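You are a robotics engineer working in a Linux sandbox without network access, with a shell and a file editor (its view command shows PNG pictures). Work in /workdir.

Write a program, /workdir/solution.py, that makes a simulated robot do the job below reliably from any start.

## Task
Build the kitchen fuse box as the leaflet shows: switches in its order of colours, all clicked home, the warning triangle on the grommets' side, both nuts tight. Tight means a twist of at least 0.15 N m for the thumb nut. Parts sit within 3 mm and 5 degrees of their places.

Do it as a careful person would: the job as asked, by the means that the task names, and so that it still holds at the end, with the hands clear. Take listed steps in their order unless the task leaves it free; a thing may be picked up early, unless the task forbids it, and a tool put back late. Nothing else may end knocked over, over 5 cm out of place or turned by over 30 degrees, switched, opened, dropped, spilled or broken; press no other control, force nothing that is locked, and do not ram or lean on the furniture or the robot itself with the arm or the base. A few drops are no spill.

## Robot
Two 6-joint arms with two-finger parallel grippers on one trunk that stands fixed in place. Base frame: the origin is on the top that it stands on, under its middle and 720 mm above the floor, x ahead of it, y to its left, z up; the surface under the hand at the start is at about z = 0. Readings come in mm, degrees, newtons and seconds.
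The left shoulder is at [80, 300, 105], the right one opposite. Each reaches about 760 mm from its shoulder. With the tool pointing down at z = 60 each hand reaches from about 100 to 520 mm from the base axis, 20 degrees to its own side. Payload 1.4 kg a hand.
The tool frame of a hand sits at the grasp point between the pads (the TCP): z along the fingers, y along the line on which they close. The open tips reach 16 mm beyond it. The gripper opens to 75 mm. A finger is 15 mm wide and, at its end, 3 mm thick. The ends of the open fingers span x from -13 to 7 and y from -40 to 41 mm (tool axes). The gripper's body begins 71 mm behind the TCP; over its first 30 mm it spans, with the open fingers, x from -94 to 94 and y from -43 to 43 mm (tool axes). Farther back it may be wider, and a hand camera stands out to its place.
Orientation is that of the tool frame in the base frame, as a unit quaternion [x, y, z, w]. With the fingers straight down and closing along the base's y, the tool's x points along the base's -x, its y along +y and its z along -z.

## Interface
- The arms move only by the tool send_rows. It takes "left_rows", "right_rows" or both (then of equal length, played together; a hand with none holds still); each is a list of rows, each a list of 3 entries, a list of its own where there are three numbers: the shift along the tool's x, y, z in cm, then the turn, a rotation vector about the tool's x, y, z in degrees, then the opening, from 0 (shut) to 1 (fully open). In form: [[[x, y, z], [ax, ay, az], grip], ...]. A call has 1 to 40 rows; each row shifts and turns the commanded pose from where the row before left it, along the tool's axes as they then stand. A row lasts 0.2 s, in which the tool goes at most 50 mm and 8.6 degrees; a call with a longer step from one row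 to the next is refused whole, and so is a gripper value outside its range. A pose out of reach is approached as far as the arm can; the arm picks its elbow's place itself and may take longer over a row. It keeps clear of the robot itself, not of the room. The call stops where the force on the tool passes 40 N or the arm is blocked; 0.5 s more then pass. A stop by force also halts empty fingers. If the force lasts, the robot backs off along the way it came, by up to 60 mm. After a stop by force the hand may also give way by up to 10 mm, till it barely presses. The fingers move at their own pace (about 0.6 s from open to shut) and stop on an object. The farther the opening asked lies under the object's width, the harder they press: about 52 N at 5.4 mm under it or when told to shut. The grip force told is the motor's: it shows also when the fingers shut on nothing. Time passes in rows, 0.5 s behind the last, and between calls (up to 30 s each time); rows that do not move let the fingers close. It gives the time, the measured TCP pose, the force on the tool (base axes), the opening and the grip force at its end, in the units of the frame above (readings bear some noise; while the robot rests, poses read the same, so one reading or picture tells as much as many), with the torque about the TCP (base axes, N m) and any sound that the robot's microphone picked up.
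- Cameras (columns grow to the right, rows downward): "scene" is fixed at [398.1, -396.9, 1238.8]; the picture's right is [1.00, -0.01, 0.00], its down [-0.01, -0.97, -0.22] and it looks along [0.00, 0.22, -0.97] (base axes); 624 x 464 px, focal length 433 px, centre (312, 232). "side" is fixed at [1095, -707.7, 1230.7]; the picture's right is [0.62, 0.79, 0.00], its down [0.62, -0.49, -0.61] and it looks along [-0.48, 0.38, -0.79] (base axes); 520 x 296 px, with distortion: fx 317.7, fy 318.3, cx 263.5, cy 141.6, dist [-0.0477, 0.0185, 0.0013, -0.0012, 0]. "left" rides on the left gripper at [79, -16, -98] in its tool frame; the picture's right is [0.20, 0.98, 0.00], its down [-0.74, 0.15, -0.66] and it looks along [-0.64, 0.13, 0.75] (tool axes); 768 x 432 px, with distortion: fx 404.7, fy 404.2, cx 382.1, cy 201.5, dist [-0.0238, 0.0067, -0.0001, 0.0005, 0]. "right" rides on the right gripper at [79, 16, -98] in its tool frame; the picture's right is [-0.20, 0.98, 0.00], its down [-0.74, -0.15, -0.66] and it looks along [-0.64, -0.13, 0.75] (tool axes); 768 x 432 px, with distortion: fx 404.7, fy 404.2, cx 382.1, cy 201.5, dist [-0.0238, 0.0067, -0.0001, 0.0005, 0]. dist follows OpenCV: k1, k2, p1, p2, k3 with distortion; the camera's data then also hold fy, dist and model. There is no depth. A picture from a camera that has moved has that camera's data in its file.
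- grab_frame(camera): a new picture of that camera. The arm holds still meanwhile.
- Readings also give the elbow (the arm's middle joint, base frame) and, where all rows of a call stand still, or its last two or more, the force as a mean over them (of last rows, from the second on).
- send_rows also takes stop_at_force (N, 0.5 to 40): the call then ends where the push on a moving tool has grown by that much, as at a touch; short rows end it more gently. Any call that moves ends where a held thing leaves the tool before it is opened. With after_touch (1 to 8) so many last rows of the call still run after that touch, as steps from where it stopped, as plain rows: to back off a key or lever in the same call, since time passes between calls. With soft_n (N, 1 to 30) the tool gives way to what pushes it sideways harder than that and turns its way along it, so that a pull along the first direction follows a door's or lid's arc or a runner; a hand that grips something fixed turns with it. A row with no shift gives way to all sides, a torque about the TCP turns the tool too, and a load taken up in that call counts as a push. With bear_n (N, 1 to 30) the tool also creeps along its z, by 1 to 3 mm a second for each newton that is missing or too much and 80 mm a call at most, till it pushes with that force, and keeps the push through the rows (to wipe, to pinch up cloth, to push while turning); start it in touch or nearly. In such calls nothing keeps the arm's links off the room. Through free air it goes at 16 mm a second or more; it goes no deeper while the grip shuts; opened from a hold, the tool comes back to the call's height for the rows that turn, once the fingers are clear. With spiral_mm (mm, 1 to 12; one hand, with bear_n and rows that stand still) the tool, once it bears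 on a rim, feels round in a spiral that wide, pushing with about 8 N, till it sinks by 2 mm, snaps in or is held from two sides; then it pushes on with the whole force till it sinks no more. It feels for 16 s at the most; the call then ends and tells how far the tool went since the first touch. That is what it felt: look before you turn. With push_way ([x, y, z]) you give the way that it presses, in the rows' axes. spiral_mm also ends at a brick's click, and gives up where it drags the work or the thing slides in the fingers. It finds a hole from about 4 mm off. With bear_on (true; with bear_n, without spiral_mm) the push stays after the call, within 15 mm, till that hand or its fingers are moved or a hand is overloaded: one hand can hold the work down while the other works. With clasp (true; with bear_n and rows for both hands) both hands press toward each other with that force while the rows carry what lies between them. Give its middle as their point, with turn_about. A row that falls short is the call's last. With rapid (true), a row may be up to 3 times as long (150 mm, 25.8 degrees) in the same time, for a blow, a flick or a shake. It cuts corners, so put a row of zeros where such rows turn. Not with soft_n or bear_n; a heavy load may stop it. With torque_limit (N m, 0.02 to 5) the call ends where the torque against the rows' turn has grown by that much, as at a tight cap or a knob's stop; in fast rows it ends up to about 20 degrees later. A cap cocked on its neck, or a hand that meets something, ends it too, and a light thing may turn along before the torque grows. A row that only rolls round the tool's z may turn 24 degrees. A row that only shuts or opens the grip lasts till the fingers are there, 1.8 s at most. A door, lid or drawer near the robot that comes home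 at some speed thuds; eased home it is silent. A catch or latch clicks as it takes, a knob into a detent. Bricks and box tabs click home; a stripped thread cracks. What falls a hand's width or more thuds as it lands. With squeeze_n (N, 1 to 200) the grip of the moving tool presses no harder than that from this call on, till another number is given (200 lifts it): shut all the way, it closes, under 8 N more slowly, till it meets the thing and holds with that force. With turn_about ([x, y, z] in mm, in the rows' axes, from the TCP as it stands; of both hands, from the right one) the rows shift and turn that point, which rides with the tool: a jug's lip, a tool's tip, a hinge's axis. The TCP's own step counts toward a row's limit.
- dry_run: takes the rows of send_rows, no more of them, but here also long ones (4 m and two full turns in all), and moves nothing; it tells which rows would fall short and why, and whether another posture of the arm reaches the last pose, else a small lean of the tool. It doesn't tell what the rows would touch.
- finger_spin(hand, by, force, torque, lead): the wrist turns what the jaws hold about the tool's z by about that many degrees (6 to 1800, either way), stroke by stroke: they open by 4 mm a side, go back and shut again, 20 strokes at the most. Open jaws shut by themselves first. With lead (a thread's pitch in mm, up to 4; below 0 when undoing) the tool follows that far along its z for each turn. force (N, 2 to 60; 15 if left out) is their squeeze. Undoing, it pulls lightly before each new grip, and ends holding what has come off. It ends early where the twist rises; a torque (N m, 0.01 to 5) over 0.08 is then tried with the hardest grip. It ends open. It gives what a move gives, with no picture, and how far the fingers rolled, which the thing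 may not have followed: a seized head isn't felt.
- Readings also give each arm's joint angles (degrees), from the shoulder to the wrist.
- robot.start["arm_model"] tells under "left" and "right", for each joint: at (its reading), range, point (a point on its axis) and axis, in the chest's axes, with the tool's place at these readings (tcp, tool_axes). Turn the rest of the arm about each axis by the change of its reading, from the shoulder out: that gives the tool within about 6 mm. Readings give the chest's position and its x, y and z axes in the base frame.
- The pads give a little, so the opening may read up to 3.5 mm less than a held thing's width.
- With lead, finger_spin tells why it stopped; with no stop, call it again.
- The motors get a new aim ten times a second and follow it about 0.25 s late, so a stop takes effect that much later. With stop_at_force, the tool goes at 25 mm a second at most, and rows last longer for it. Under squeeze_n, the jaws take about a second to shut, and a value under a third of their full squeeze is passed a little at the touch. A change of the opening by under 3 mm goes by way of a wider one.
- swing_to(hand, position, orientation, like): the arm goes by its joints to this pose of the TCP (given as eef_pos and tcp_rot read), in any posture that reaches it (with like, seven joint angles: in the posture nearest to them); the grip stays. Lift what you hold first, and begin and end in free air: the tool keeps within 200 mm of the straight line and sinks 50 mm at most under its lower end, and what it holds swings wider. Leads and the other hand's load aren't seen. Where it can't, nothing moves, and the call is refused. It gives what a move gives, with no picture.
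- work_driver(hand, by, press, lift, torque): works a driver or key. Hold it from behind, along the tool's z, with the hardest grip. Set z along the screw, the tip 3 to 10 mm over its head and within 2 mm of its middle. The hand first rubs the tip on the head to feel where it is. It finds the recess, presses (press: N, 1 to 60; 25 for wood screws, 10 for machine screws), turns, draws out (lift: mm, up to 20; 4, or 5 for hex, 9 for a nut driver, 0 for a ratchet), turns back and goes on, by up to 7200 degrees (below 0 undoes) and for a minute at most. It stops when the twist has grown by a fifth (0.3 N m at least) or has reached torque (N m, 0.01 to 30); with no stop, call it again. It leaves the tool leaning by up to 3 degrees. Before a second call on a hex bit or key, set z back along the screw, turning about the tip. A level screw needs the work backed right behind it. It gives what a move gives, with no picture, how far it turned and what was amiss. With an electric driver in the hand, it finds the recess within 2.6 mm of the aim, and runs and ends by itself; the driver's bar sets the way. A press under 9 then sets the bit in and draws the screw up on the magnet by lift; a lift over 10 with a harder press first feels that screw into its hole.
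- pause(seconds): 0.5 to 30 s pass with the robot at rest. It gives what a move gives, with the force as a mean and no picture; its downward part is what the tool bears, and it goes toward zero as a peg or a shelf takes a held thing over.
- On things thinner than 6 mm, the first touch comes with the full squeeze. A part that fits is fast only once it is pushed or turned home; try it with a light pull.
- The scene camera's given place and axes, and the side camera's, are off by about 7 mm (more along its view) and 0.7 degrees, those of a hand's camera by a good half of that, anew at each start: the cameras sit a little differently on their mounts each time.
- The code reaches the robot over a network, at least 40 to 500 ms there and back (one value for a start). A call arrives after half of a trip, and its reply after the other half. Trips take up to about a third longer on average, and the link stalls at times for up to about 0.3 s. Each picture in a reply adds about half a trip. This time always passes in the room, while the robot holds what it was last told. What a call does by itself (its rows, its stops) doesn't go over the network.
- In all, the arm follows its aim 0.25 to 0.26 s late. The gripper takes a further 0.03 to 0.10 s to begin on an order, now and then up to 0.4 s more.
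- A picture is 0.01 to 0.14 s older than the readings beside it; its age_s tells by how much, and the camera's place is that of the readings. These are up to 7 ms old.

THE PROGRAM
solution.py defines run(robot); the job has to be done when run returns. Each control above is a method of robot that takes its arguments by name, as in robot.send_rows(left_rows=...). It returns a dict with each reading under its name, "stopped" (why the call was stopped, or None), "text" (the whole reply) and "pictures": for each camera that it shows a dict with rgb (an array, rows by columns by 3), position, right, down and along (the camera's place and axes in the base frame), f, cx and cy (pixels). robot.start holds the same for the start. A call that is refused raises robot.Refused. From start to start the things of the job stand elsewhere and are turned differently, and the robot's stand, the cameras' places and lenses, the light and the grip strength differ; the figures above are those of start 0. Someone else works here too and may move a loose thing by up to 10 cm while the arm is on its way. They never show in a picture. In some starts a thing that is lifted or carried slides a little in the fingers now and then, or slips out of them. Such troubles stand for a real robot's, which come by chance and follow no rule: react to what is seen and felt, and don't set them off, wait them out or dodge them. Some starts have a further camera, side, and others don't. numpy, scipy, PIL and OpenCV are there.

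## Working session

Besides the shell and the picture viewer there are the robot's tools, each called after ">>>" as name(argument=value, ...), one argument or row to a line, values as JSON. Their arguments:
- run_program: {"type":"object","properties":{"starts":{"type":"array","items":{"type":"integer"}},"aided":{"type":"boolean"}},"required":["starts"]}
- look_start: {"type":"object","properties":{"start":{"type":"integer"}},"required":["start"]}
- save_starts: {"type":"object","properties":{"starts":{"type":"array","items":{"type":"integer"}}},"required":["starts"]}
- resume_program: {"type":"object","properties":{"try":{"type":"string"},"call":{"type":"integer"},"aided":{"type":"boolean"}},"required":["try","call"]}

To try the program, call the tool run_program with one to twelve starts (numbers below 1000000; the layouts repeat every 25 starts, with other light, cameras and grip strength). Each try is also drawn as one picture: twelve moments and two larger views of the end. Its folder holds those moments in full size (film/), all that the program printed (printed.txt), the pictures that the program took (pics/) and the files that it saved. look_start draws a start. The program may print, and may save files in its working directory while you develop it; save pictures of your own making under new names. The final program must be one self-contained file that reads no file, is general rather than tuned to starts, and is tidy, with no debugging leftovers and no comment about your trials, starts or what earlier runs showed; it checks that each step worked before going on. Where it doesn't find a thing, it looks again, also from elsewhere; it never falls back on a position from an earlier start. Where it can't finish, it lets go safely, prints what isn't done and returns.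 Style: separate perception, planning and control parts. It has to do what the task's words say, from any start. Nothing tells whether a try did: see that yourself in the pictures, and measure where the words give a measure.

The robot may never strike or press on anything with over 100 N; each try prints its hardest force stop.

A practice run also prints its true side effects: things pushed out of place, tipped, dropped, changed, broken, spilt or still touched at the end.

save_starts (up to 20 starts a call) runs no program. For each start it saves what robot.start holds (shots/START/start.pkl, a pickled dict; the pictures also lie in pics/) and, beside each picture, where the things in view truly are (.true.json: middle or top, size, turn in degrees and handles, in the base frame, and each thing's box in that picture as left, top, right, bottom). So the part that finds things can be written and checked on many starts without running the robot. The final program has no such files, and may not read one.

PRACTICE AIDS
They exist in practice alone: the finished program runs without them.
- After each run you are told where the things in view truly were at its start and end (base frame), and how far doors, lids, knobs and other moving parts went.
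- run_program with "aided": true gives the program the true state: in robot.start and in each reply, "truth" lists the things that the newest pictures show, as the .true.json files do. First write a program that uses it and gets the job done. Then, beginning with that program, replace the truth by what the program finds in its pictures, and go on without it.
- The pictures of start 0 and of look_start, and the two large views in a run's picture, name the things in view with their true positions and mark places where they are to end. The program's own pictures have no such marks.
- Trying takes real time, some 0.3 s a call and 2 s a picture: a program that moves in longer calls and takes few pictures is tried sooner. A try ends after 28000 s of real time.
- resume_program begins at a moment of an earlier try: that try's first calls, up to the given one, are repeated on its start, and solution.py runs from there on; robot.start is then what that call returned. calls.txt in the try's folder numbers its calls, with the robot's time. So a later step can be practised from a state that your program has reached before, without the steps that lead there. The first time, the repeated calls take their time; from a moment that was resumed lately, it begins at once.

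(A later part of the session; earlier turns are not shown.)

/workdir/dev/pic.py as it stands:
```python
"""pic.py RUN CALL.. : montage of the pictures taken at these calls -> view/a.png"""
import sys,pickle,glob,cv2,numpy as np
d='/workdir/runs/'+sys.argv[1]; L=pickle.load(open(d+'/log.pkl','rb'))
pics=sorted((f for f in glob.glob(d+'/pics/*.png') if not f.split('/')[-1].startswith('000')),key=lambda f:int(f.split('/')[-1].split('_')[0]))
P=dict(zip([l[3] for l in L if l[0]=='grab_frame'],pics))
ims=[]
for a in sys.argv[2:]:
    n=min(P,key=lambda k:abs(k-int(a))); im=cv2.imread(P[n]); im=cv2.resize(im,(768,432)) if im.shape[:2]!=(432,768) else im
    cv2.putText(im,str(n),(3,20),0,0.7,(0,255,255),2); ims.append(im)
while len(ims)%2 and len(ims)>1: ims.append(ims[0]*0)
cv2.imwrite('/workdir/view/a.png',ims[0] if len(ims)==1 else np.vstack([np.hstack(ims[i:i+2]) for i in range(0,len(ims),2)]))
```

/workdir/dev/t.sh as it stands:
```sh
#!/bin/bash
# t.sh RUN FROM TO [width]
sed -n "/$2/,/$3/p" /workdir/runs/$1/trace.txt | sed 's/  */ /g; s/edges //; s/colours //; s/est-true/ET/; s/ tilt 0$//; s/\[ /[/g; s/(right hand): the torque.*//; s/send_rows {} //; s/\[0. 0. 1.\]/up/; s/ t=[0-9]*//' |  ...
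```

View /workdir/view/a.png

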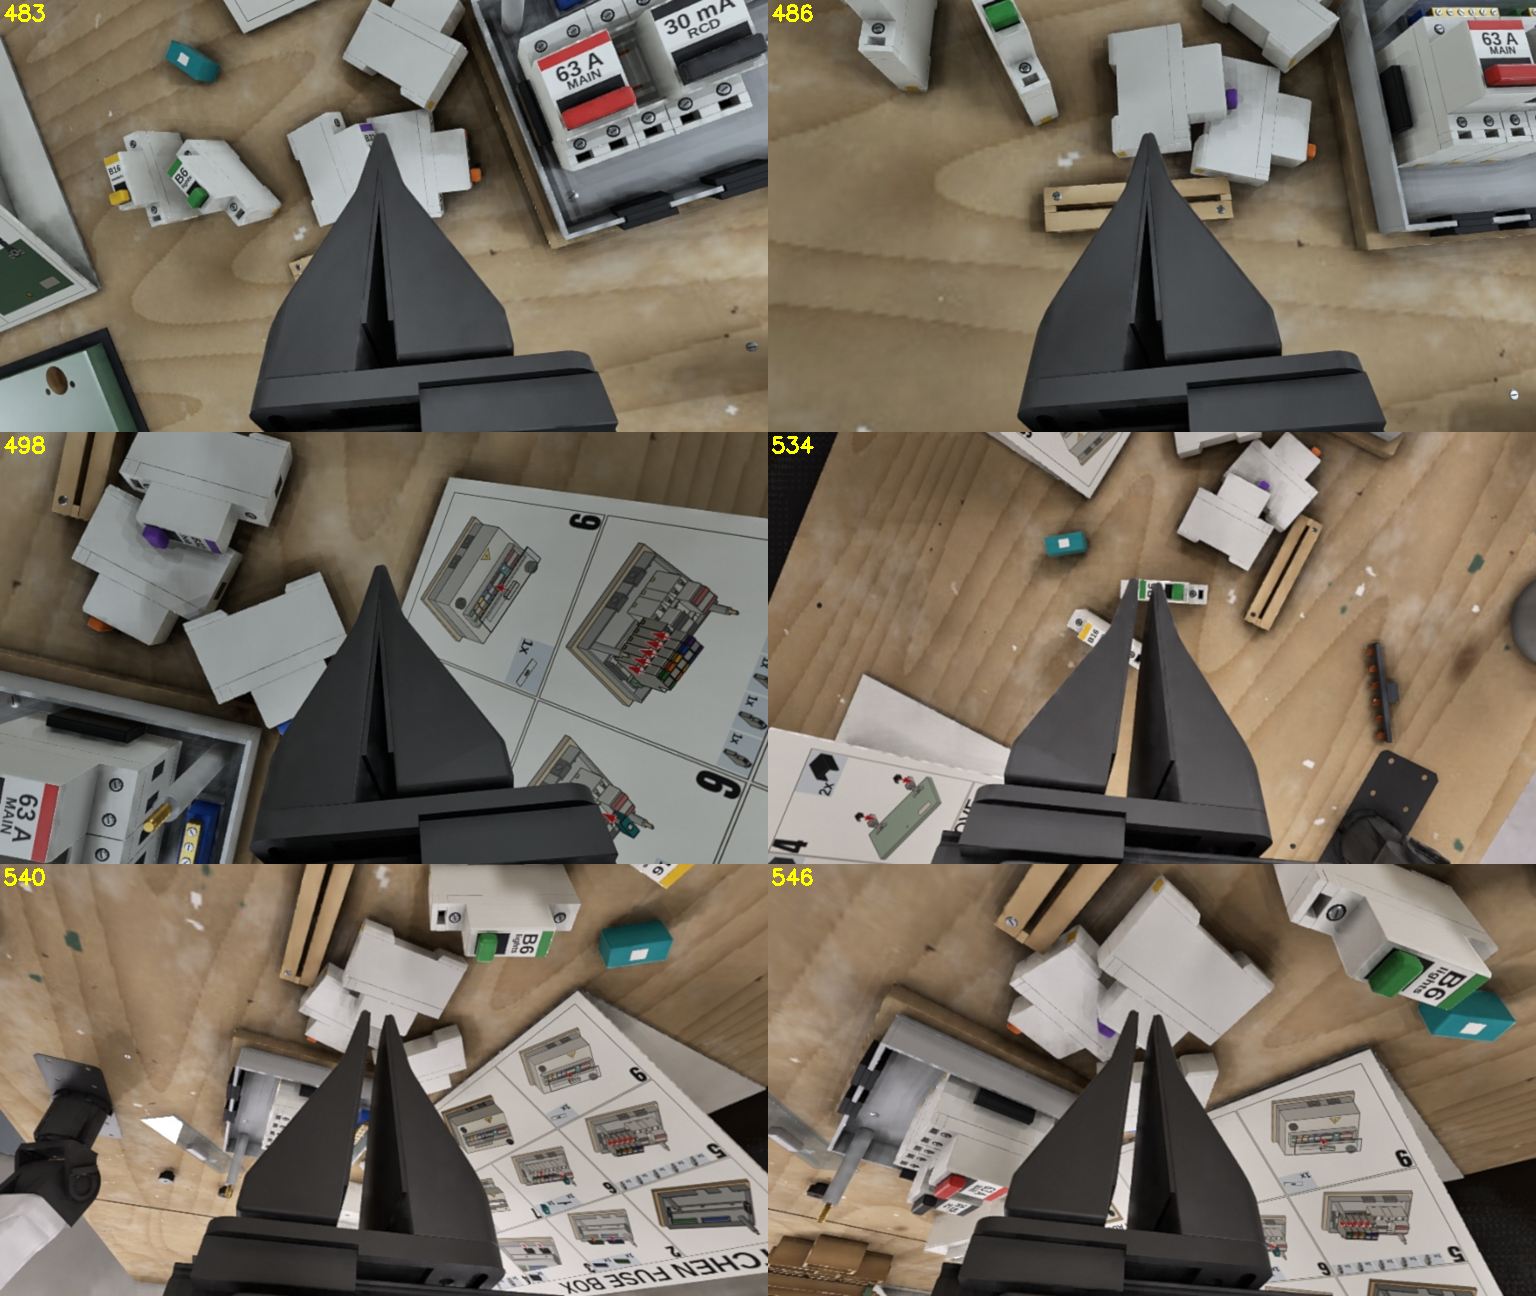

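```bash
cd /workdir/runs; for d in 027_* 028_* 029_* 030_*; do [ -f $d/trace.txt ] || continue; awk -v d=$d '/=== seat/{s=$0; sub(/ wall.*/,"",s); sub(/.*=== /,"",s)} / width [0-9.]*$/{n++} /^Trying/{m=substr($0,18,70); if(m!=p||s!=ps) print d, "|", s, "| lift", n, "|", m; p=m; ps=s}' $d/trace.txt; done | grep -v "nut does not\|is not seen on its" | cut -c1-150
```

```text
028_start0 | seat 0 blue neutral bar | lift 1 | the blue neutral bar is not seen in the fingers.
028_start0 | seat 0 blue neutral bar | lift 2 | the blue neutral bar is not seen where it was.
028_start0 | seat 0 blue neutral bar | lift 3 | the blue neutral bar is not seen in the fingers.
028_start0 | seat 1 green earth bar | lift 5 | the green earth bar is not seen where it was.
028_start0 | seat 1 green earth bar | lift 6 | the green earth bar is not seen in the fingers.
028_start0 | seat 1 green earth bar | lift 7 | the arm fell short.
028_start1 | seat 0 blue neutral bar | lift  | the blue neutral bar is not seen where it was.
028_start1 | seat 0 blue neutral bar | lift 1 | the blue neutral bar is not seen in the fingers.
028_start1 | seat 13 surge cartridge | lift 23 | the surge cartridge sits badly.
028_start1 | seat 16 thumb nut | lift 28 | the thumb nut sits badly.
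028_start2 | seat 0 blue neutral bar | lift 1 | the blue neutral bar is not seen where it was.
028_start2 | seat 1 green earth bar | lift 3 | the green earth bar is not seen in the fingers.
028_start2 | seat 1 green earth bar | lift 6 | the green earth bar is not seen where it was.
028_start2 | seat 1 green earth bar | lift 7 | the green earth bar is not seen in the fingers.
028_start2 | seat 1 green earth bar | lift 7 | the green earth bar is not seen where it was.
028_start6 | seat 0 blue neutral bar | lift 1 | the blue neutral bar is not seen in the fingers.
028_start6 | seat 1 green earth bar | lift 4 | the green earth bar is not seen in the fingers.
029_start10 | seat 3 cable grommet | lift 3 | the cable grommet is not seen where it was.
029_start10 | seat 15 thumb nut | lift 19 | stopped in row 21 (right hand): the held thing left the tool; the comm
029_start10 | seat 17 clear window | lift 21 | the clear window does not go in.
029_start10 | seat 17 clear window | lift 21 | there is no place to set the clear window down.
029_start11 | seat 15 thumb nut | lift 20 | stopped in row 1 (left hand): the held thing left the tool; the comman
029_start11 | seat 15 thumb nut | lift 20 | stopped in row 20 (left hand): the held thing left the tool; the comma
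029_start11 | seat 15 thumb nut | lift 20 | stopped in row 2 (left hand): the held thing left the tool; the comman
029_start11 | seat 15 thumb nut | lift 20 | stopped in row 23 (left hand): the held thing left the tool; the comma
029_start11 | seat 15 thumb nut | lift 20 | stopped in row 31 (left hand): the held thing left the tool; the comma
029_start11 | seat 15 thumb nut | lift 20 | stopped in row 1 (left hand): the held thing left the tool; the comman
029_start11 | seat 15 thumb nut | lift 20 | stopped in row 32 (left hand): the held thing left the tool; the comma
029_start12 | seat 15 thumb nut | lift 24 | stopped in row 5 (right hand): the arm was blocked; the commanded pose
029_start12 | seat 15 thumb nut | lift 25 | stopped in row 3 (left hand): the held thing left the tool; the comman
029_start12 | seat 15 thumb nut | lift 25 | stopped in row 20 (left hand): the held thing left the tool; the comma
029_start12 | seat 15 thumb nut | lift 25 | stopped in row 19 (left hand): the held thing left the tool; the comma
029_start12 | seat 15 thumb nut | lift 25 | stopped in row 20 (left hand): the held thing left the tool; the comma
029_start12 | seat 15 thumb nut | lift 25 | stopped in row 21 (left hand): the held thing left the tool; the comma
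029_start12 | seat 15 thumb nut | lift 25 | stopped in row 28 (left hand): the held thing left the tool; the comma
029_start19 | seat 1 green earth bar | lift 1 | the fingers missed the green earth bar.
029_start19 | seat 1 green earth bar | lift 1 | the green earth bar is not seen where it was.
029_start19 | seat 14 fuse box cover | lift 19 | the fuse box cover is not seen in the fingers.
029_start19 | seat 15 thumb nut | lift 21 | stopped in row 24 (left hand): the held thing left the tool; the comma
029_start19 | seat 15 thumb nut | lift 21 | stopped in row 22 (left hand): the held thing left the tool; the comma
029_start2 | seat 11 green breaker | lift 15 | the green breaker does not go in.
029_start2 | seat 15 thumb nut | lift 22 | the thumb nut is not seen in the fingers.
029_start20 | seat 3 cable grommet | lift 4 | the cable grommet is not seen in the fingers.
029_start20 | seat 3 cable grommet | lift 5 | the cable grommet does not go in.
029_start20 | seat 3 cable grommet | lift 7 | the cable grommet is not seen in the fingers.
029_start20 | seat 5 surge protector base | lift 12 | the fingers missed the surge protector base.
029_start20 | seat 5 surge protector base | lift 12 | stopped in row 3 (right hand): the force on the tool passed its limit 
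029_start20 | seat 5 surge protector base | lift 13 | the surge protector base has slid too far in the fingers.
029_start20 | seat 9 yellow breaker | lift 19 | stopped in row 16 (left hand): the held thing left the tool; the comma
029_start20 | seat 9 yellow breaker | lift 19 | the yellow breaker is not to be found.
029_start20 | seat 11 green breaker | lift 22 | the green breaker is not seen where it was.
029_start20 | seat 11 green breaker | lift 22 | the green breaker is not to be found.
029_start20 | seat 11 green breaker | lift 22 | the arm fell short.
029_start3 | seat 0 blue neutral bar | lift  | the blue neutral bar is not seen where it was.
029_start3 | seat 9 yellow breaker | lift 12 | there is no free path.
029_start3 | seat 14 fuse box cover | lift 18 | the fuse box cover does not go in.
029_start3 | seat 15 thumb nut | lift 20 | stopped in row 21 (left hand): the held thing left the tool; the comma
029_start3 | seat 15 thumb nut | lift 20 | stopped in row 20 (left hand): the held thing left the tool; the comma
029_start3 | seat 15 thumb nut | lift 20 | stopped in row 28 (left hand): the held thing left the tool; the comma
029_start3 | seat 15 thumb nut | lift 20 | stopped in row 21 (left hand): the held thing left the tool; the comma
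029_start4 | seat 0 blue neutral bar | lift  | the blue neutral bar is not seen where it was.
029_start4 | seat 4 red main switch | lift 6 | there is no free path.
029_start5 | seat 1 green earth bar | lift 2 | the green earth bar is not seen where it was.
029_start5 | seat 1 green earth bar | lift 2 | there is no way to take the green earth bar.
029_start6 | seat 15 thumb nut | lift 17 | the thumb nut is not seen in the fingers.
029_start6 | seat 15 thumb nut | lift 22 | the thumb nut is not seen where it was.
029_start8 | seat 4 red main switch | lift 8 | there is no free path.
029_start8 | seat 9 yellow breaker | lift 14 | there is no free path.
029_start8 | seat 11 green breaker | lift 17 | there is no free path.
029_start8 | seat 14 fuse box cover | lift 23 | the fuse box cover is not seen in the fingers.
029_start8 | seat 15 thumb nut | lift 25 | stopped in row 33 (left hand): the held thing left the tool; the comma
029_start8 | seat 15 thumb nut | lift 25 | stopped in row 1 (left hand): the held thing left the tool; the comman
029_start8 | seat 15 thumb nut | lift 25 | stopped in row 32 (left hand): the held thing left the tool; the comma
030_start14 | seat 9 yellow breaker | lift 11 | there is no free path.
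030_start15 | seat 6 black leakage switch | lift 9 | stopped in row 9 (left hand): the held thing left the tool; the comman
030_start15 | seat 7 purple breaker | lift 12 | stopped in row 10 (right hand): the held thing left the tool; the comm
030_start15 | seat 7 purple breaker | lift 12 | the purple breaker is not seen where it was.
030_start15 | seat 7 purple breaker | lift 12 | the purple breaker is not to be found.
030_start16 | seat 0 blue neutral bar | lift  | there is no way to take the blue neutral bar.
030_start17 | seat 3 cable grommet | lift 3 | the cable grommet is not seen where it was.
030_start18 | seat 4 red main switch | lift 5 | stopped in row 10 (left hand): the held thing left the tool; the comma
030_start18 | seat 17 clear window | lift 20 | the clear window is not seen where it was.
030_start18 | seat 17 clear window | lift 21 | the clear window sits badly.
030_start21 | seat 7 purple breaker | lift 9 | stopped in row 9 (left hand): the held thing left the tool; the comman
030_start21 | seat 9 yellow breaker | lift 11 | the yellow breaker is not seen where it was.
030_start21 | seat 13 surge cartridge | lift 18 | the surge cartridge is not seen where it was.
030_start22 | seat 3 cable grommet | lift 4 | the cable grommet is not seen where it was.
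030_start22 | seat 13 surge cartridge | lift 17 | the surge cartridge is not seen where it was.
030_start23 | seat 1 green earth bar | lift 3 | the green earth bar is not seen where it was.
030_start24 | seat 1 green earth bar | lift 2 | the green earth bar does not go in.
030_start24 | seat 9 yellow breaker | lift 11 | stopped in row 9 (left hand): the held thing left the tool; the comman
030_start24 | seat 9 yellow breaker | lift 13 | stopped in row 9 (right hand): the held thing left the tool; the comma
030_start24 | seat 10 orange breaker | lift 14 | the orange breaker is not to be found.
030_start7 | seat 4 red main switch | lift 7 | there is no free path.
030_start7 | seat 16 thumb nut | lift 22 | the thumb nut is not seen where it was.
030_start9 | seat 11 green breaker | lift 16 | the green breaker does not go in.
030_start9 | seat 13 surge cartridge | lift 20 | the surge cartridge does not go in.
```

```bash
cd /workdir/runs; for d in 029_start20 030_start15 030_start18 030_start21 030_start24; do echo == $d; grep -E " take | width [0-9.]*$|held thing|set down at" $d/trace.txt | grep -v "^Trying" | sed 's/  */ /g; s/the commanded.*//' | awk '/ take /{printf "\n%s", $0; next} {printf " >%s", substr($0,index($0,"]")+1,32)}' | cut -c1-210 | head -24; echo; done
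```

```text
== 029_start20

 [148 t=469] take blue neutral bar [ 71. 542. 11.] left slant 0 width 14 at [-0. 0. 23.5] > width 12.5
 [173 t=526] take green earth bar [405. 647. 11.] left slant 22 width 14 at [-15.69 -0. 22.66] > width 12.8
 [217 t=614] take cable grommet [229. 21. 10.] left slant 11 width 12.9 at [-2.19 0. 24.29] > width 11.8
 [245 t=681] take cable grommet [ 161. -180. 10.] right slant 22 width 12.9 at [-4.31 0. 23.66] > width 12.2 > set down at [240. -40. 0.] [0. 
 [273 t=752] take cable grommet [240. -40. 10.] left slant 0 width 12.9 at [-0. 0. 24.5] > width 11.7 > set down at [340. 0. 0.] [0. 0.
 [347 t=899] take cable grommet [338. 1. 10.] left slant 0 width 12.9 at [ 0. -0. 24.5] > width 12.0 > set down at [240. -80. 0.] [0. 
 [423 t=1051] take cable grommet [239. -79. 10.] right slant 22 width 12.9 at [ 4.31 -0. 23.66] > width 12.0 > set down at [240. -80. 0.] [0. 
 [452 t=1122] take cable grommet [240. -80. 10.] left slant 33 width 12.9 at [ 6.26 -0. 22.64] > width 12.0
 [479 t=1184] take black leakage switch [423. 530. 40.] left slant 11 width 45 at [ 2.19 -0. 74.29] > width 44.6 > set down at [140. 480. 0.] [0. 
 [499 t=1252] take red main switch [605. 589. 40.] left slant 45 width 35.4 at [ 0. 8.13 48.13] > width 35.2 > set down at [290. 0. 0.] [0. 0.
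 [523 t=1314] take red main switch [289. -0. 40.] left slant 11 width 45 at [ 2.19 -0. 74.29] > width 44.7
 [552 t=1382] take surge protector base [ 17. 455. 8.] left slant 90 width 45.4 at [11.5 -0. 56.8] > width 44.1 > set down at [240. -51.5 8.7] [1
 [573 t=1441] take surge protector base [239. -80. 9.] right slant 45 width 45.4 at [11.8 -0. 65.63]
 [588 t=1474] take surge protector base [239. -80. 8.] right slant 45 width 45.4 at [11.8 -0. 65.63]
 [600 t=1503] take surge protector base [240. -80. 8.] right slant 55 width 45.4 at [11.92 -0. 64.1 ] > width 43.9 > set down at [240. -40. 0.] [0. 
 [630 t=1591] take surge protector base [238. -45. 28.] left slant 0 width 45.4 at [ 2.5 0. 65.5] > width 43.8
 [676 t=1728] take black leakage switch [136. 478. 40.] left slant 0 width 45 at [-0. 0. 74.5] > width 44.7
 [705 t=1811] take purple breaker [350. 436. 40.] left slant 11 width 45 at [ 4.69 0. 74.29] > width 44.5
 [738 t=1893] take blue breaker [287. 322. 40.] left slant 0 width 45 at [-0. 0. 74.5] > width 44.2
 [764 t=1961] take yellow breaker [304. 553. 40.] left slant 11 width 45 at [ 2.19 -0. 74.29] > width 44.2 > set down at [140. 480. 0.] [0. 
 [784 t=2023] take yellow breaker [139. 478. 40.] left slant 0 width 45 at [ 2.5 0. 74.5] > width 44.1 > send_rows {} stopped in row 16 
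 [1006 t=2653] take yellow breaker [186. 443. 40.] left slant 0 width 45 at [-0. 0. 74.5] > width 44.8
 [1042 t=2740] take orange breaker [348. 375. 40.] left slant 0 width 45 at [ 2.5 0. 74.5] > width 44.1

== 030_start15

 [115 t=540] take blue neutral bar [224. 169. 11.] right slant 11 width 14 at [-2.19 0. 23.29] > width 12.6
 [168 t=675] take green earth bar [97. -1. 12.] right slant 22 width 14 at [-4.31 0. 22.66] > width 12.9
 [212 t=792] take cable grommet [235. 41. 10.] right slant 0 width 12.9 at [-0. 0. 24.5] > width 12.2
 [237 t=857] take cable grommet [ 317. -320. 10.] right slant 22 width 12.9 at [-4.31 0. 23.66] > width 12.0
 [264 t=945] take red main switch [311. 274. 40.] left slant 0 width 45 at [ 0. -0. 74.5] > width 44.6 > set down at [140. -40. 0.] [0. 
 [284 t=999] take red main switch [140. -36. 40.] right slant 0 width 45 at [ 0. -0. 74.5] > width 44.4
 [314 t=1086] take surge protector base [624. 181. 29.] left slant 33 width 17.4 at [-0. -6.26 47.64] > width 17.1 > set down at [ 140. -120. 0.] [0
 [341 t=1163] take surge protector base [ 140. -120. 28.] right slant 11 width 45.4 at [ 4.69 0. 65.99] > width 44.1
 [382 t=1275] take black leakage switch [522. 319. 40.] left slant 33 width 45 at [ 6.26 -0. 77.64] > width 44.2 > set down at [190. 40. 0.] [0. 0 > send_rows {} stopped in row 9 (
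 [404 t=1335] take black leakage switch [498. 312. 40.] left slant 33 width 45 at [ 8.76 -0. 72.64] > width 44.7 > set down at [140. 0. 0.] [0. 0.
 [427 t=1410] take black leakage switch [140. 1. 40.] right slant 0 width 45 at [ 2.5 0. 74.5] > width 44.1
 [461 t=1495] take purple breaker [352. 91. 40.] right slant 22 width 45 at [ 6.81 -0. 78.66] > width 44.2 > send_rows {} stopped in row 10 
 [543 t=1765] take purple breaker [339. 52. 9.] left slant 90 width 45 at [-11.5 0. 63. ]

== 030_start18

 [126 t=482] take blue neutral bar [ 69. 486. 11.] left slant 0 width 14 at [-0. 0. 23.5] > width 12.9
 [152 t=545] take green earth bar [211. 475. 11.] left slant 0 width 14 at [-0. 0. 23.5] > width 13.0
 [180 t=618] take cable grommet [441. 141. 10.] left slant 0 width 12.9 at [-0. 0. 24.5] > width 11.9
 [208 t=688] take cable grommet [109. 67. 10.] left slant 22 width 12.9 at [ 4.31 -0. 23.66] > width 12.0
 [238 t=755] take red main switch [337. 569. 40.] left slant 0 width 45 at [-2.5 0. 74.5] > width 44.3 > send_rows {} stopped in row 10 
 [258 t=810] take red main switch [342. 584. 40.] left slant 33 width 45 at [-6.26 0. 72.64] > width 44.5
 [286 t=888] take surge protector base [579. 502. 28.] left slant 33 width 45.4 at [ 3.76 -0. 66.44] > width 43.8 > set down at [140. 480. 0.] [0. 
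 [307 t=942] take surge protector base [140. 479. 28.] left slant 0 width 45.4 at [ 2.5 0. 65.5] > width 44.5
 [334 t=1014] take black leakage switch [454. 519. 40.] left slant 22 width 35.4 at [-0. 5.69 72.66] > width 35.1
 [360 t=1082] take purple breaker [400. 408. 40.] left slant 0 width 45 at [-0. 0. 74.5] > width 44.6
 [387 t=1151] take blue breaker [405. 283. 42.] left slant 0 width 45 at [ 2.5 0. 74.5] > width 44.3
 [415 t=1219] take yellow breaker [297. 499. 40.] left slant 0 width 45 at [ 2.5 0. 74.5] > width 44.6
 [447 t=1297] take orange breaker [287. 310. 42.] left slant 0 width 45 at [ 2.5 0. 74.5] > width 44.3
 [475 t=1369] take green breaker [356. 445. 40.] left slant 0 width 45 at [-0. 0. 74.5] > width 44.3
 [502 t=1435] take busbar comb [162. 229. 6.] left slant 90 width 13.5 at [47.19 12.97 6.75] > width 12.7 > set down at [128.91 473.6 4.8 ]
 [522 t=1490] take busbar comb [139. 483. 5.] left slant 58 width 19.6 at [ 0. 12.4 29.39] > width 18.8
 [557 t=1573] take surge cartridge [176. 608. 12.] left slant 11 width 38 at [-2.19 0. 32.29] > width 37.0
 [588 t=1654] take fuse box cover [ 516. -258. 34.] right slant 33 width 54.4 at [ 6.26 -0. 69.64] > width 54.4
 [631 t=1753] take thumb nut [ 239. -218. 8.] left slant 22 width 24.4 at [-0.75 4.24 21.06] > width 23.7
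 [788 t=2149] take thumb nut [ 237. -296. 8.] right slant 11 width 24.4 at [-1.68 1.41 21.69] > width 23.2
 [942 t=2532] take clear window [ 135. -112. 8.] left slant 11 width 10.2 at [ 2.19 -0. 24.99]
 [945 t=2542] take clear window [ 141. -117. 7.] left slant 0 width 38.4 at [ 0. 0. 24.5] > width 38.7
 [979 t=2619] take clear window [316. 121. 115.] left slant 11 width 10.2 at [ 2.19 0. 24.99] > width 11.4

== 030_start21

 [154 t=547] take blue neutral bar [150. 375. 11.] left slant 11 width 14 at [-22.19 0. 23.29] > width 12.8
 [195 t=624] take green earth bar [174. 132. 12.] left slant 0 width 14 at [-0. 0. 23.5] > width 12.8
 [240 t=708] take cable grommet [106. -37. 10.] left slant 0 width 12.9 at [-0. 0. 24.5] > width 11.8
 [272 t=785] take cable grommet [ 141. -134. 10.] right slant 11 width 12.9 at [-2.19 0. 24.29] > width 12.3
 [303 t=853] take red main switch [389. 555. 40.] left slant 11 width 45 at [-0.31 0. 74.29] > width 44.4
 [334 t=916] take surge protector base [254. 534. 29.] left slant 0 width 45.4 at [ 2.5 0. 65.5] > width 44.3
 [359 t=974] take black leakage switch [587. 486. 40.] left slant 33 width 35.4 at [ 0. 16.26 71.64] > width 35.3 > set down at [140. 480. 0.] [0. 
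 [380 t=1035] take black leakage switch [141. 476. 40.] left slant 0 width 45 at [-0. 0. 74.5] > width 44.5
 [409 t=1103] take purple breaker [351. 399. 40.] left slant 0 width 45 at [ 2.5 0. 74.5] > width 44.0 > send_rows {} stopped in row 9 (
 [429 t=1146] take purple breaker [374. 406. 40.] left slant 0 width 45 at [-0. 0. 74.5] > width 44.1
 [459 t=1214] take blue breaker [301. 290. 40.] left slant 0 width 45 at [ 2.5 0. 74.5] > width 44.4
 [482 t=1270] take yellow breaker [346. 480. 40.] left slant 0 width 45 at [ 2.5 -0. 74.5]
 [486 t=1292] take yellow breaker [346. 480. 40.] left slant 0 width 17.4 at [-0. 10. 73.5] > width 16.8 > set down at [290. 560. 0.] [0. 
 [505 t=1341] take yellow breaker [290. 560. 40.] left slant 0 width 45 at [-0. 0. 74.5] > width 44.0
 [531 t=1397] take orange breaker [347. 347. 40.] left slant 0 width 45 at [-0. 0. 74.5] > width 44.1
 [558 t=1455] take green breaker [362. 442. 40.] left slant 0 width 45 at [ 2.5 -0. 74.5] > width 44.2 > set down at [390. 480. 0.] [0. 
 [578 t=1510] take green breaker [387. 480. 40.] left slant 11 width 45 at [ 0.31 0. 74.29] > width 44.3
 [604 t=1571] take busbar comb [ 63. 130. 5.] left slant 90 width 13.5 at [27. 12.4 6.75] > width 12.2 > set down at [ 183.6 -108.91 4.8
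 [625 t=1624] take busbar comb [ 190. -119. 5.] right slant 58 width 19.6 at [ 0. 13.56 27.29] > width 18.6
 [664 t=1705] take surge cartridge [187. 551. 12.] left slant 22 width 38 at [-4.31 0. 31.66]
 [670 t=1716] take surge cartridge [247. 608. 12.] left slant 0 width 38 at [ 2. -0. 32.5] > width 37.1
 [716 t=1810] take fuse box cover [ 555. -221. 34.] right slant 33 width 54.4 at [ 6.26 -0. 69.64] > width 54.2
 [756 t=1896] take thumb nut [172. -64. 8.] left slant 0 width 24.4 at [ 0. 0. 21.9] > width 23.8

== 030_start24

 [155 t=538] take blue neutral bar [139. 132. 11.] left slant 11 width 14 at [-2.19 0. 23.29] > width 12.7
 [205 t=660] take green earth bar [139. 63. 11.] right slant 0 width 60 at [-0. -0. 21.5] > width 58.8 > set down at [ 190. -480. 0.] [0
 [298 t=841] take green earth bar [ 190. -480. 11.] right slant 0 width 14 at [ 0. -0. 23.5] > width 13.2
 [324 t=895] take cable grommet [ 110. -109. 10.] right slant 0 width 12.9 at [-0. 0. 24.5] > width 12.1
 [350 t=955] take cable grommet [ 375. -424. 10.] right slant 0 width 12.9 at [-0. 0. 24.5] > width 12.1
 [380 t=1022] take red main switch [362. 388. 40.] left slant 11 width 45 at [-2.19 0. 74.29] > width 44.4
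 [409 t=1086] take surge protector base [224. 55. 29.] left slant 11 width 45.4 at [ 0.31 0. 66.69] > width 43.9
 [440 t=1150] take black leakage switch [501. 347. 40.] left slant 11 width 35.4 at [-0. 7.81 73.29] > width 35.3
 [465 t=1214] take purple breaker [300. 182. 40.] left slant 11 width 45 at [ 0.31 0. 74.29] > width 44.2
 [502 t=1306] take blue breaker [227. 105. 40.] right slant 11 width 45 at [ 4.69 -0. 79.29] > width 44.4
 [540 t=1399] take yellow breaker [195. 316. 40.] left slant 0 width 45 at [ 2.5 -0. 74.5] > width 44.4 > set down at [140. -40. 0.] [0.  > send_rows {} stopped in row 9 (
 [600 t=1563] take yellow breaker [256. 343. 8.] left slant 90 width 45 at [11.5 -0. 63. ] > width 44.0 > set down at [140. 159.75 8.7 ] 
 [622 t=1625] take yellow breaker [140. 118. 9.] right slant 55 width 45 at [11.92 0. 69.6 ] > width 44.3 > send_rows {} stopped in row 9 (
 [664 t=1747] take yellow breaker [138. 92. 9.] right slant 55 width 45 at [11.92 0. 74.6 ] > width 44.4
```

```bash
cd /workdir; export OMP_NUM_THREADS=1 OPENBLAS_NUM_THREADS=1; dev/t.sh 029_start20 '=== seat 9' 'Stopped' 130 | grep -v "target\|settled\|push" | cut -c1-130 | head -60; ls runs/029_start20/*.bin;  python dev/pic.py 029_start20 792 798 1006 1075 1085 1090
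```

```text
[764] === seat 9 yellow breaker wall 3658 robot 1644
 [764] take yellow breaker [304. 553. 40.] left slant 11 width 45 at [2.19 -0. 74.29]
 [768] fit yellow breaker 0.63 of 303, 0.88 [0.38 -0.54 -0.23 -0.07 -0.18 0.1 ] ET [1.7 -7.8 -1. ] yaw 0.1
 [771] fit yellow breaker 0.79 of 227, 0.95 [-0.91 -0.48 -0.35 -0.13 0.14 -0. ] ET [1.6 -7.4 -1.1] yaw 0.1
 [774] width 44.2
 [774] set down at [140. 480. 0.] up
 [778] fit yellow breaker 0.69 of 218, 0.91 [-0.82 -0.27 -3.7 -0.02 0.76 0.01] ET [2. -6.6 -0.2] yaw -0.1
 [784] take yellow breaker [139. 478. 40.] left slant 0 width 45 at [2.5 0. 74.5]
 [788] fit yellow breaker 0.59 of 293, 0.81 [0.37 -2.16 -0.96 -0.42 0.25 0.02] ET [2.5 -4.6 -1.3] yaw 0.0
 [791] fit yellow breaker 0.61 of 243, 0.85 [1.04 1.62 0.29 0.42 -0.36 0.05] ET [1.7 -5.8 -1.3] yaw 0.1
 [794] width 44.1
 [794] insert
 [796] stopped in row 16 (left hand): the held thing left the tool; the commanded pose is now the measured one None ["left joints 
Trying again, as stopped in row 16 (left hand): the held thing left the tool; the commanded pose is now the measured one.
 [798] FORGET yellow breaker [229. 420. 128.] 1.39
 [798] survey 20 ['yellow breaker']
 [819] fit fuse box cover 0.15 of 297, 0.86 [0.52 1.21 -0.79 0.2 -0.1 -0.22] BAD ET [-8.5 -8.2 0.2] yaw 0.7
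 [837] fit fuse box cover 0.19 of 280, 0.85 [0.14 -0.59 0.78 -0.06 0.05 0.06] BAD ET [-8.5 -8.2 0.3] yaw 0.7
 [857] fit fuse box cover 0.21 of 461, 0.85 [-0.39 -0.1 -0.77 0.01 -0.06 0.04] BAD ET [-8.5 -8.2 0.3] yaw 0.7
 [865] surveyed, missing ['yellow breaker'] wall 4012 robot 1871
Trying again, as the yellow breaker is not to be found.
 [865] survey 20 ['yellow breaker']
 [885] fit thumb nut 0.81 of 19, 0.80 [2.17 -1.02 0.18 -0.18 -0.41 -0.29] BAD 
 [905] fit comb holder 0.21 of 280, 0.57 [2.49 -0.24 0.03 -0.01 0.01 0.31] BAD 
 [926] fit thumb nut 0.37 of 90, 0.42 [6.29 7.16 3.97 -0.01 -0.01 -0.1 ] BAD 
 [935] surveyed, missing ['yellow breaker'] wall 4229 robot 2022
Trying again, as the yellow breaker is not to be found.
 [935] survey 20 ['yellow breaker']
 [941] ADD yellow breaker [186. 447. 40.] up 0.98 ET [-3.3 -8.2 -7.2] yaw 0.6 tilt 10
 [975] fit comb holder 0.11 of 177, 0.48 [0.32 -0.22 -1.1 -0.24 -0.27 -0.06] BAD 
 [981] fit yellow breaker 0.15 of 287, 0.63 [-7.35 -3.86 0.05 -0.22 -0.1 5.82] BAD ET [-7.5 -4.8 -7. ] yaw 7.8 tilt 10
 [981] fit comb holder 0.22 of 436, 0.60 [-3.32 4.75 -0.19 0.11 0.22 -0.33] BAD 
 [981] FORGET comb holder [250. 429. 5.] 1.32
 [981] FORGET yellow breaker [181. 450. 40.] 0.78
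 [993] ADD yellow breaker [188. 443. 40.] up 0.97 ET [-0.7 -12.2 -7.2] yaw -1.4 tilt 10
 [1004] surveyed, missing ['comb holder'] wall 4444 robot 2163
 [1006] take yellow breaker [186. 443. 40.] left slant 0 width 45 at [-0. 0. 74.5]
 [1009] fit yellow breaker 0.35 of 295, 0.83 [2.47 -2.47 1.71 -0.13 -0.2 2.1 ] ET [-1.6 -9.7 -7.1] yaw -2.2 tilt 10
 [1012] fit yellow breaker 0.28 of 240, 0.66 [5.29 -4.49 1.82 -0.45 0.28 7.61] ET [-0.6 -2.9 -6.7] yaw 5.3 tilt 10
 [1019] width 44.8
 [1019] insert
 [1024] fit yellow breaker 0.55 of 194, 0.85 [-5.36 -1.67 8.46 -1.73 2.67 -1.03] ET [-0.9 -8.2 -1.6] yaw 0.3 tilt 4
 [1026] fit yellow breaker 0.65 of 161, 0.85 [-1.2 -0.49 1.72 -0.45 0.05 -0.24] ET [-0.6 -7.7 -0.6] yaw 0.3 tilt 1
 [1036] None snap ["left joints allow a turn about the tool's z of: [70.0, -170.0]", 'heard: snap', 'stops so far: 1, the hardest 
 [1039] SEATED yellow breaker True [1.53 -0.85 -0.96 -0.28 -0.21 -0.24]
 [1042] fit yellow breaker 0.66 of 138, 0.81 [0.1 -0.07 -0.15 -0.05 0.03 0.11] ET [-0.8 -7.2 0.2] yaw -0.5
 [1042] MISS yellow breaker True True [0.1 -0.07 -0.11 -0.33 -0.18 -0.12]
[1042] === seat 10 orange breaker wall 4549 robot 2245
 [1042] take orange breaker [348. 375. 40.] left slant 0 width 45 at [2.5 0. 74.5]
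 [1045] fit orange breaker 0.59 of 301, 0.83 [-0.37 0.01 -0.18 -0.02 -0.1 0.07] ET [0.9 -7.6 -0.8] yaw 0.1
 [1048] fit orange breaker 0.70 of 242, 0.89 [0.63 0.08 0.21 0.08 -0.05 -0.01] ET [1. -8.3 -0.7] yaw 0.1
 [1051] width 44.1
 [1051] insert
 [1055] fit orange breaker 0.67 of 204, 0.87 [0.63 0.24 0.29 0. -0.19 -0.23] ET [-1. -7.8 0.4] yaw -0.5 tilt 1
 [1057] fit orange breaker 0.69 of 158, 0.83 [-0.06 0.05 -0.07 0.03 0.06 0.01] ET [-1.2 -6.7 -0. ] yaw -0.7 tilt 1
 [1062] None snap ["left joints allow a turn about the tool's z of: [70.0, -170.0]", 'heard: snap', 'stops so far: 1, the hardest 
 [1065] SEATED orange breaker True [0.66 -0.64 0.1 0.01 -0.24 -0.02]
 [1068] fit orange breaker 0.61 of 138, 0.80 [0.35 0.02 -0.67 -0.32 -0.17 -0.16] ET [-0.9 -7.3 -0.2] yaw -0.6
 [1068] MISS orange breaker True True [0.34 -0.01 -0.47 -0.31 -0.41 -0.18]
[1068] === seat 11 green breaker wall 4616 robot 2298
runs/029_start20/ck_0_146.bin
runs/029_start20/ck_10_1042.bin
runs/029_start20/ck_11_1068.bin
runs/029_start20/ck_1_173.bin
runs/029_start20/ck_2_217.bin
runs/029_start20/ck_3_242.bin
runs/029_start20/ck_4_479.bin
runs/029_start20/ck_5_552.bin
runs/029_start20/ck_6_657.bin
runs/029_start20/ck_7_705.bin
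runs/029_start20/ck_8_738.bin
runs/029_start20/ck_9_764.bin
```

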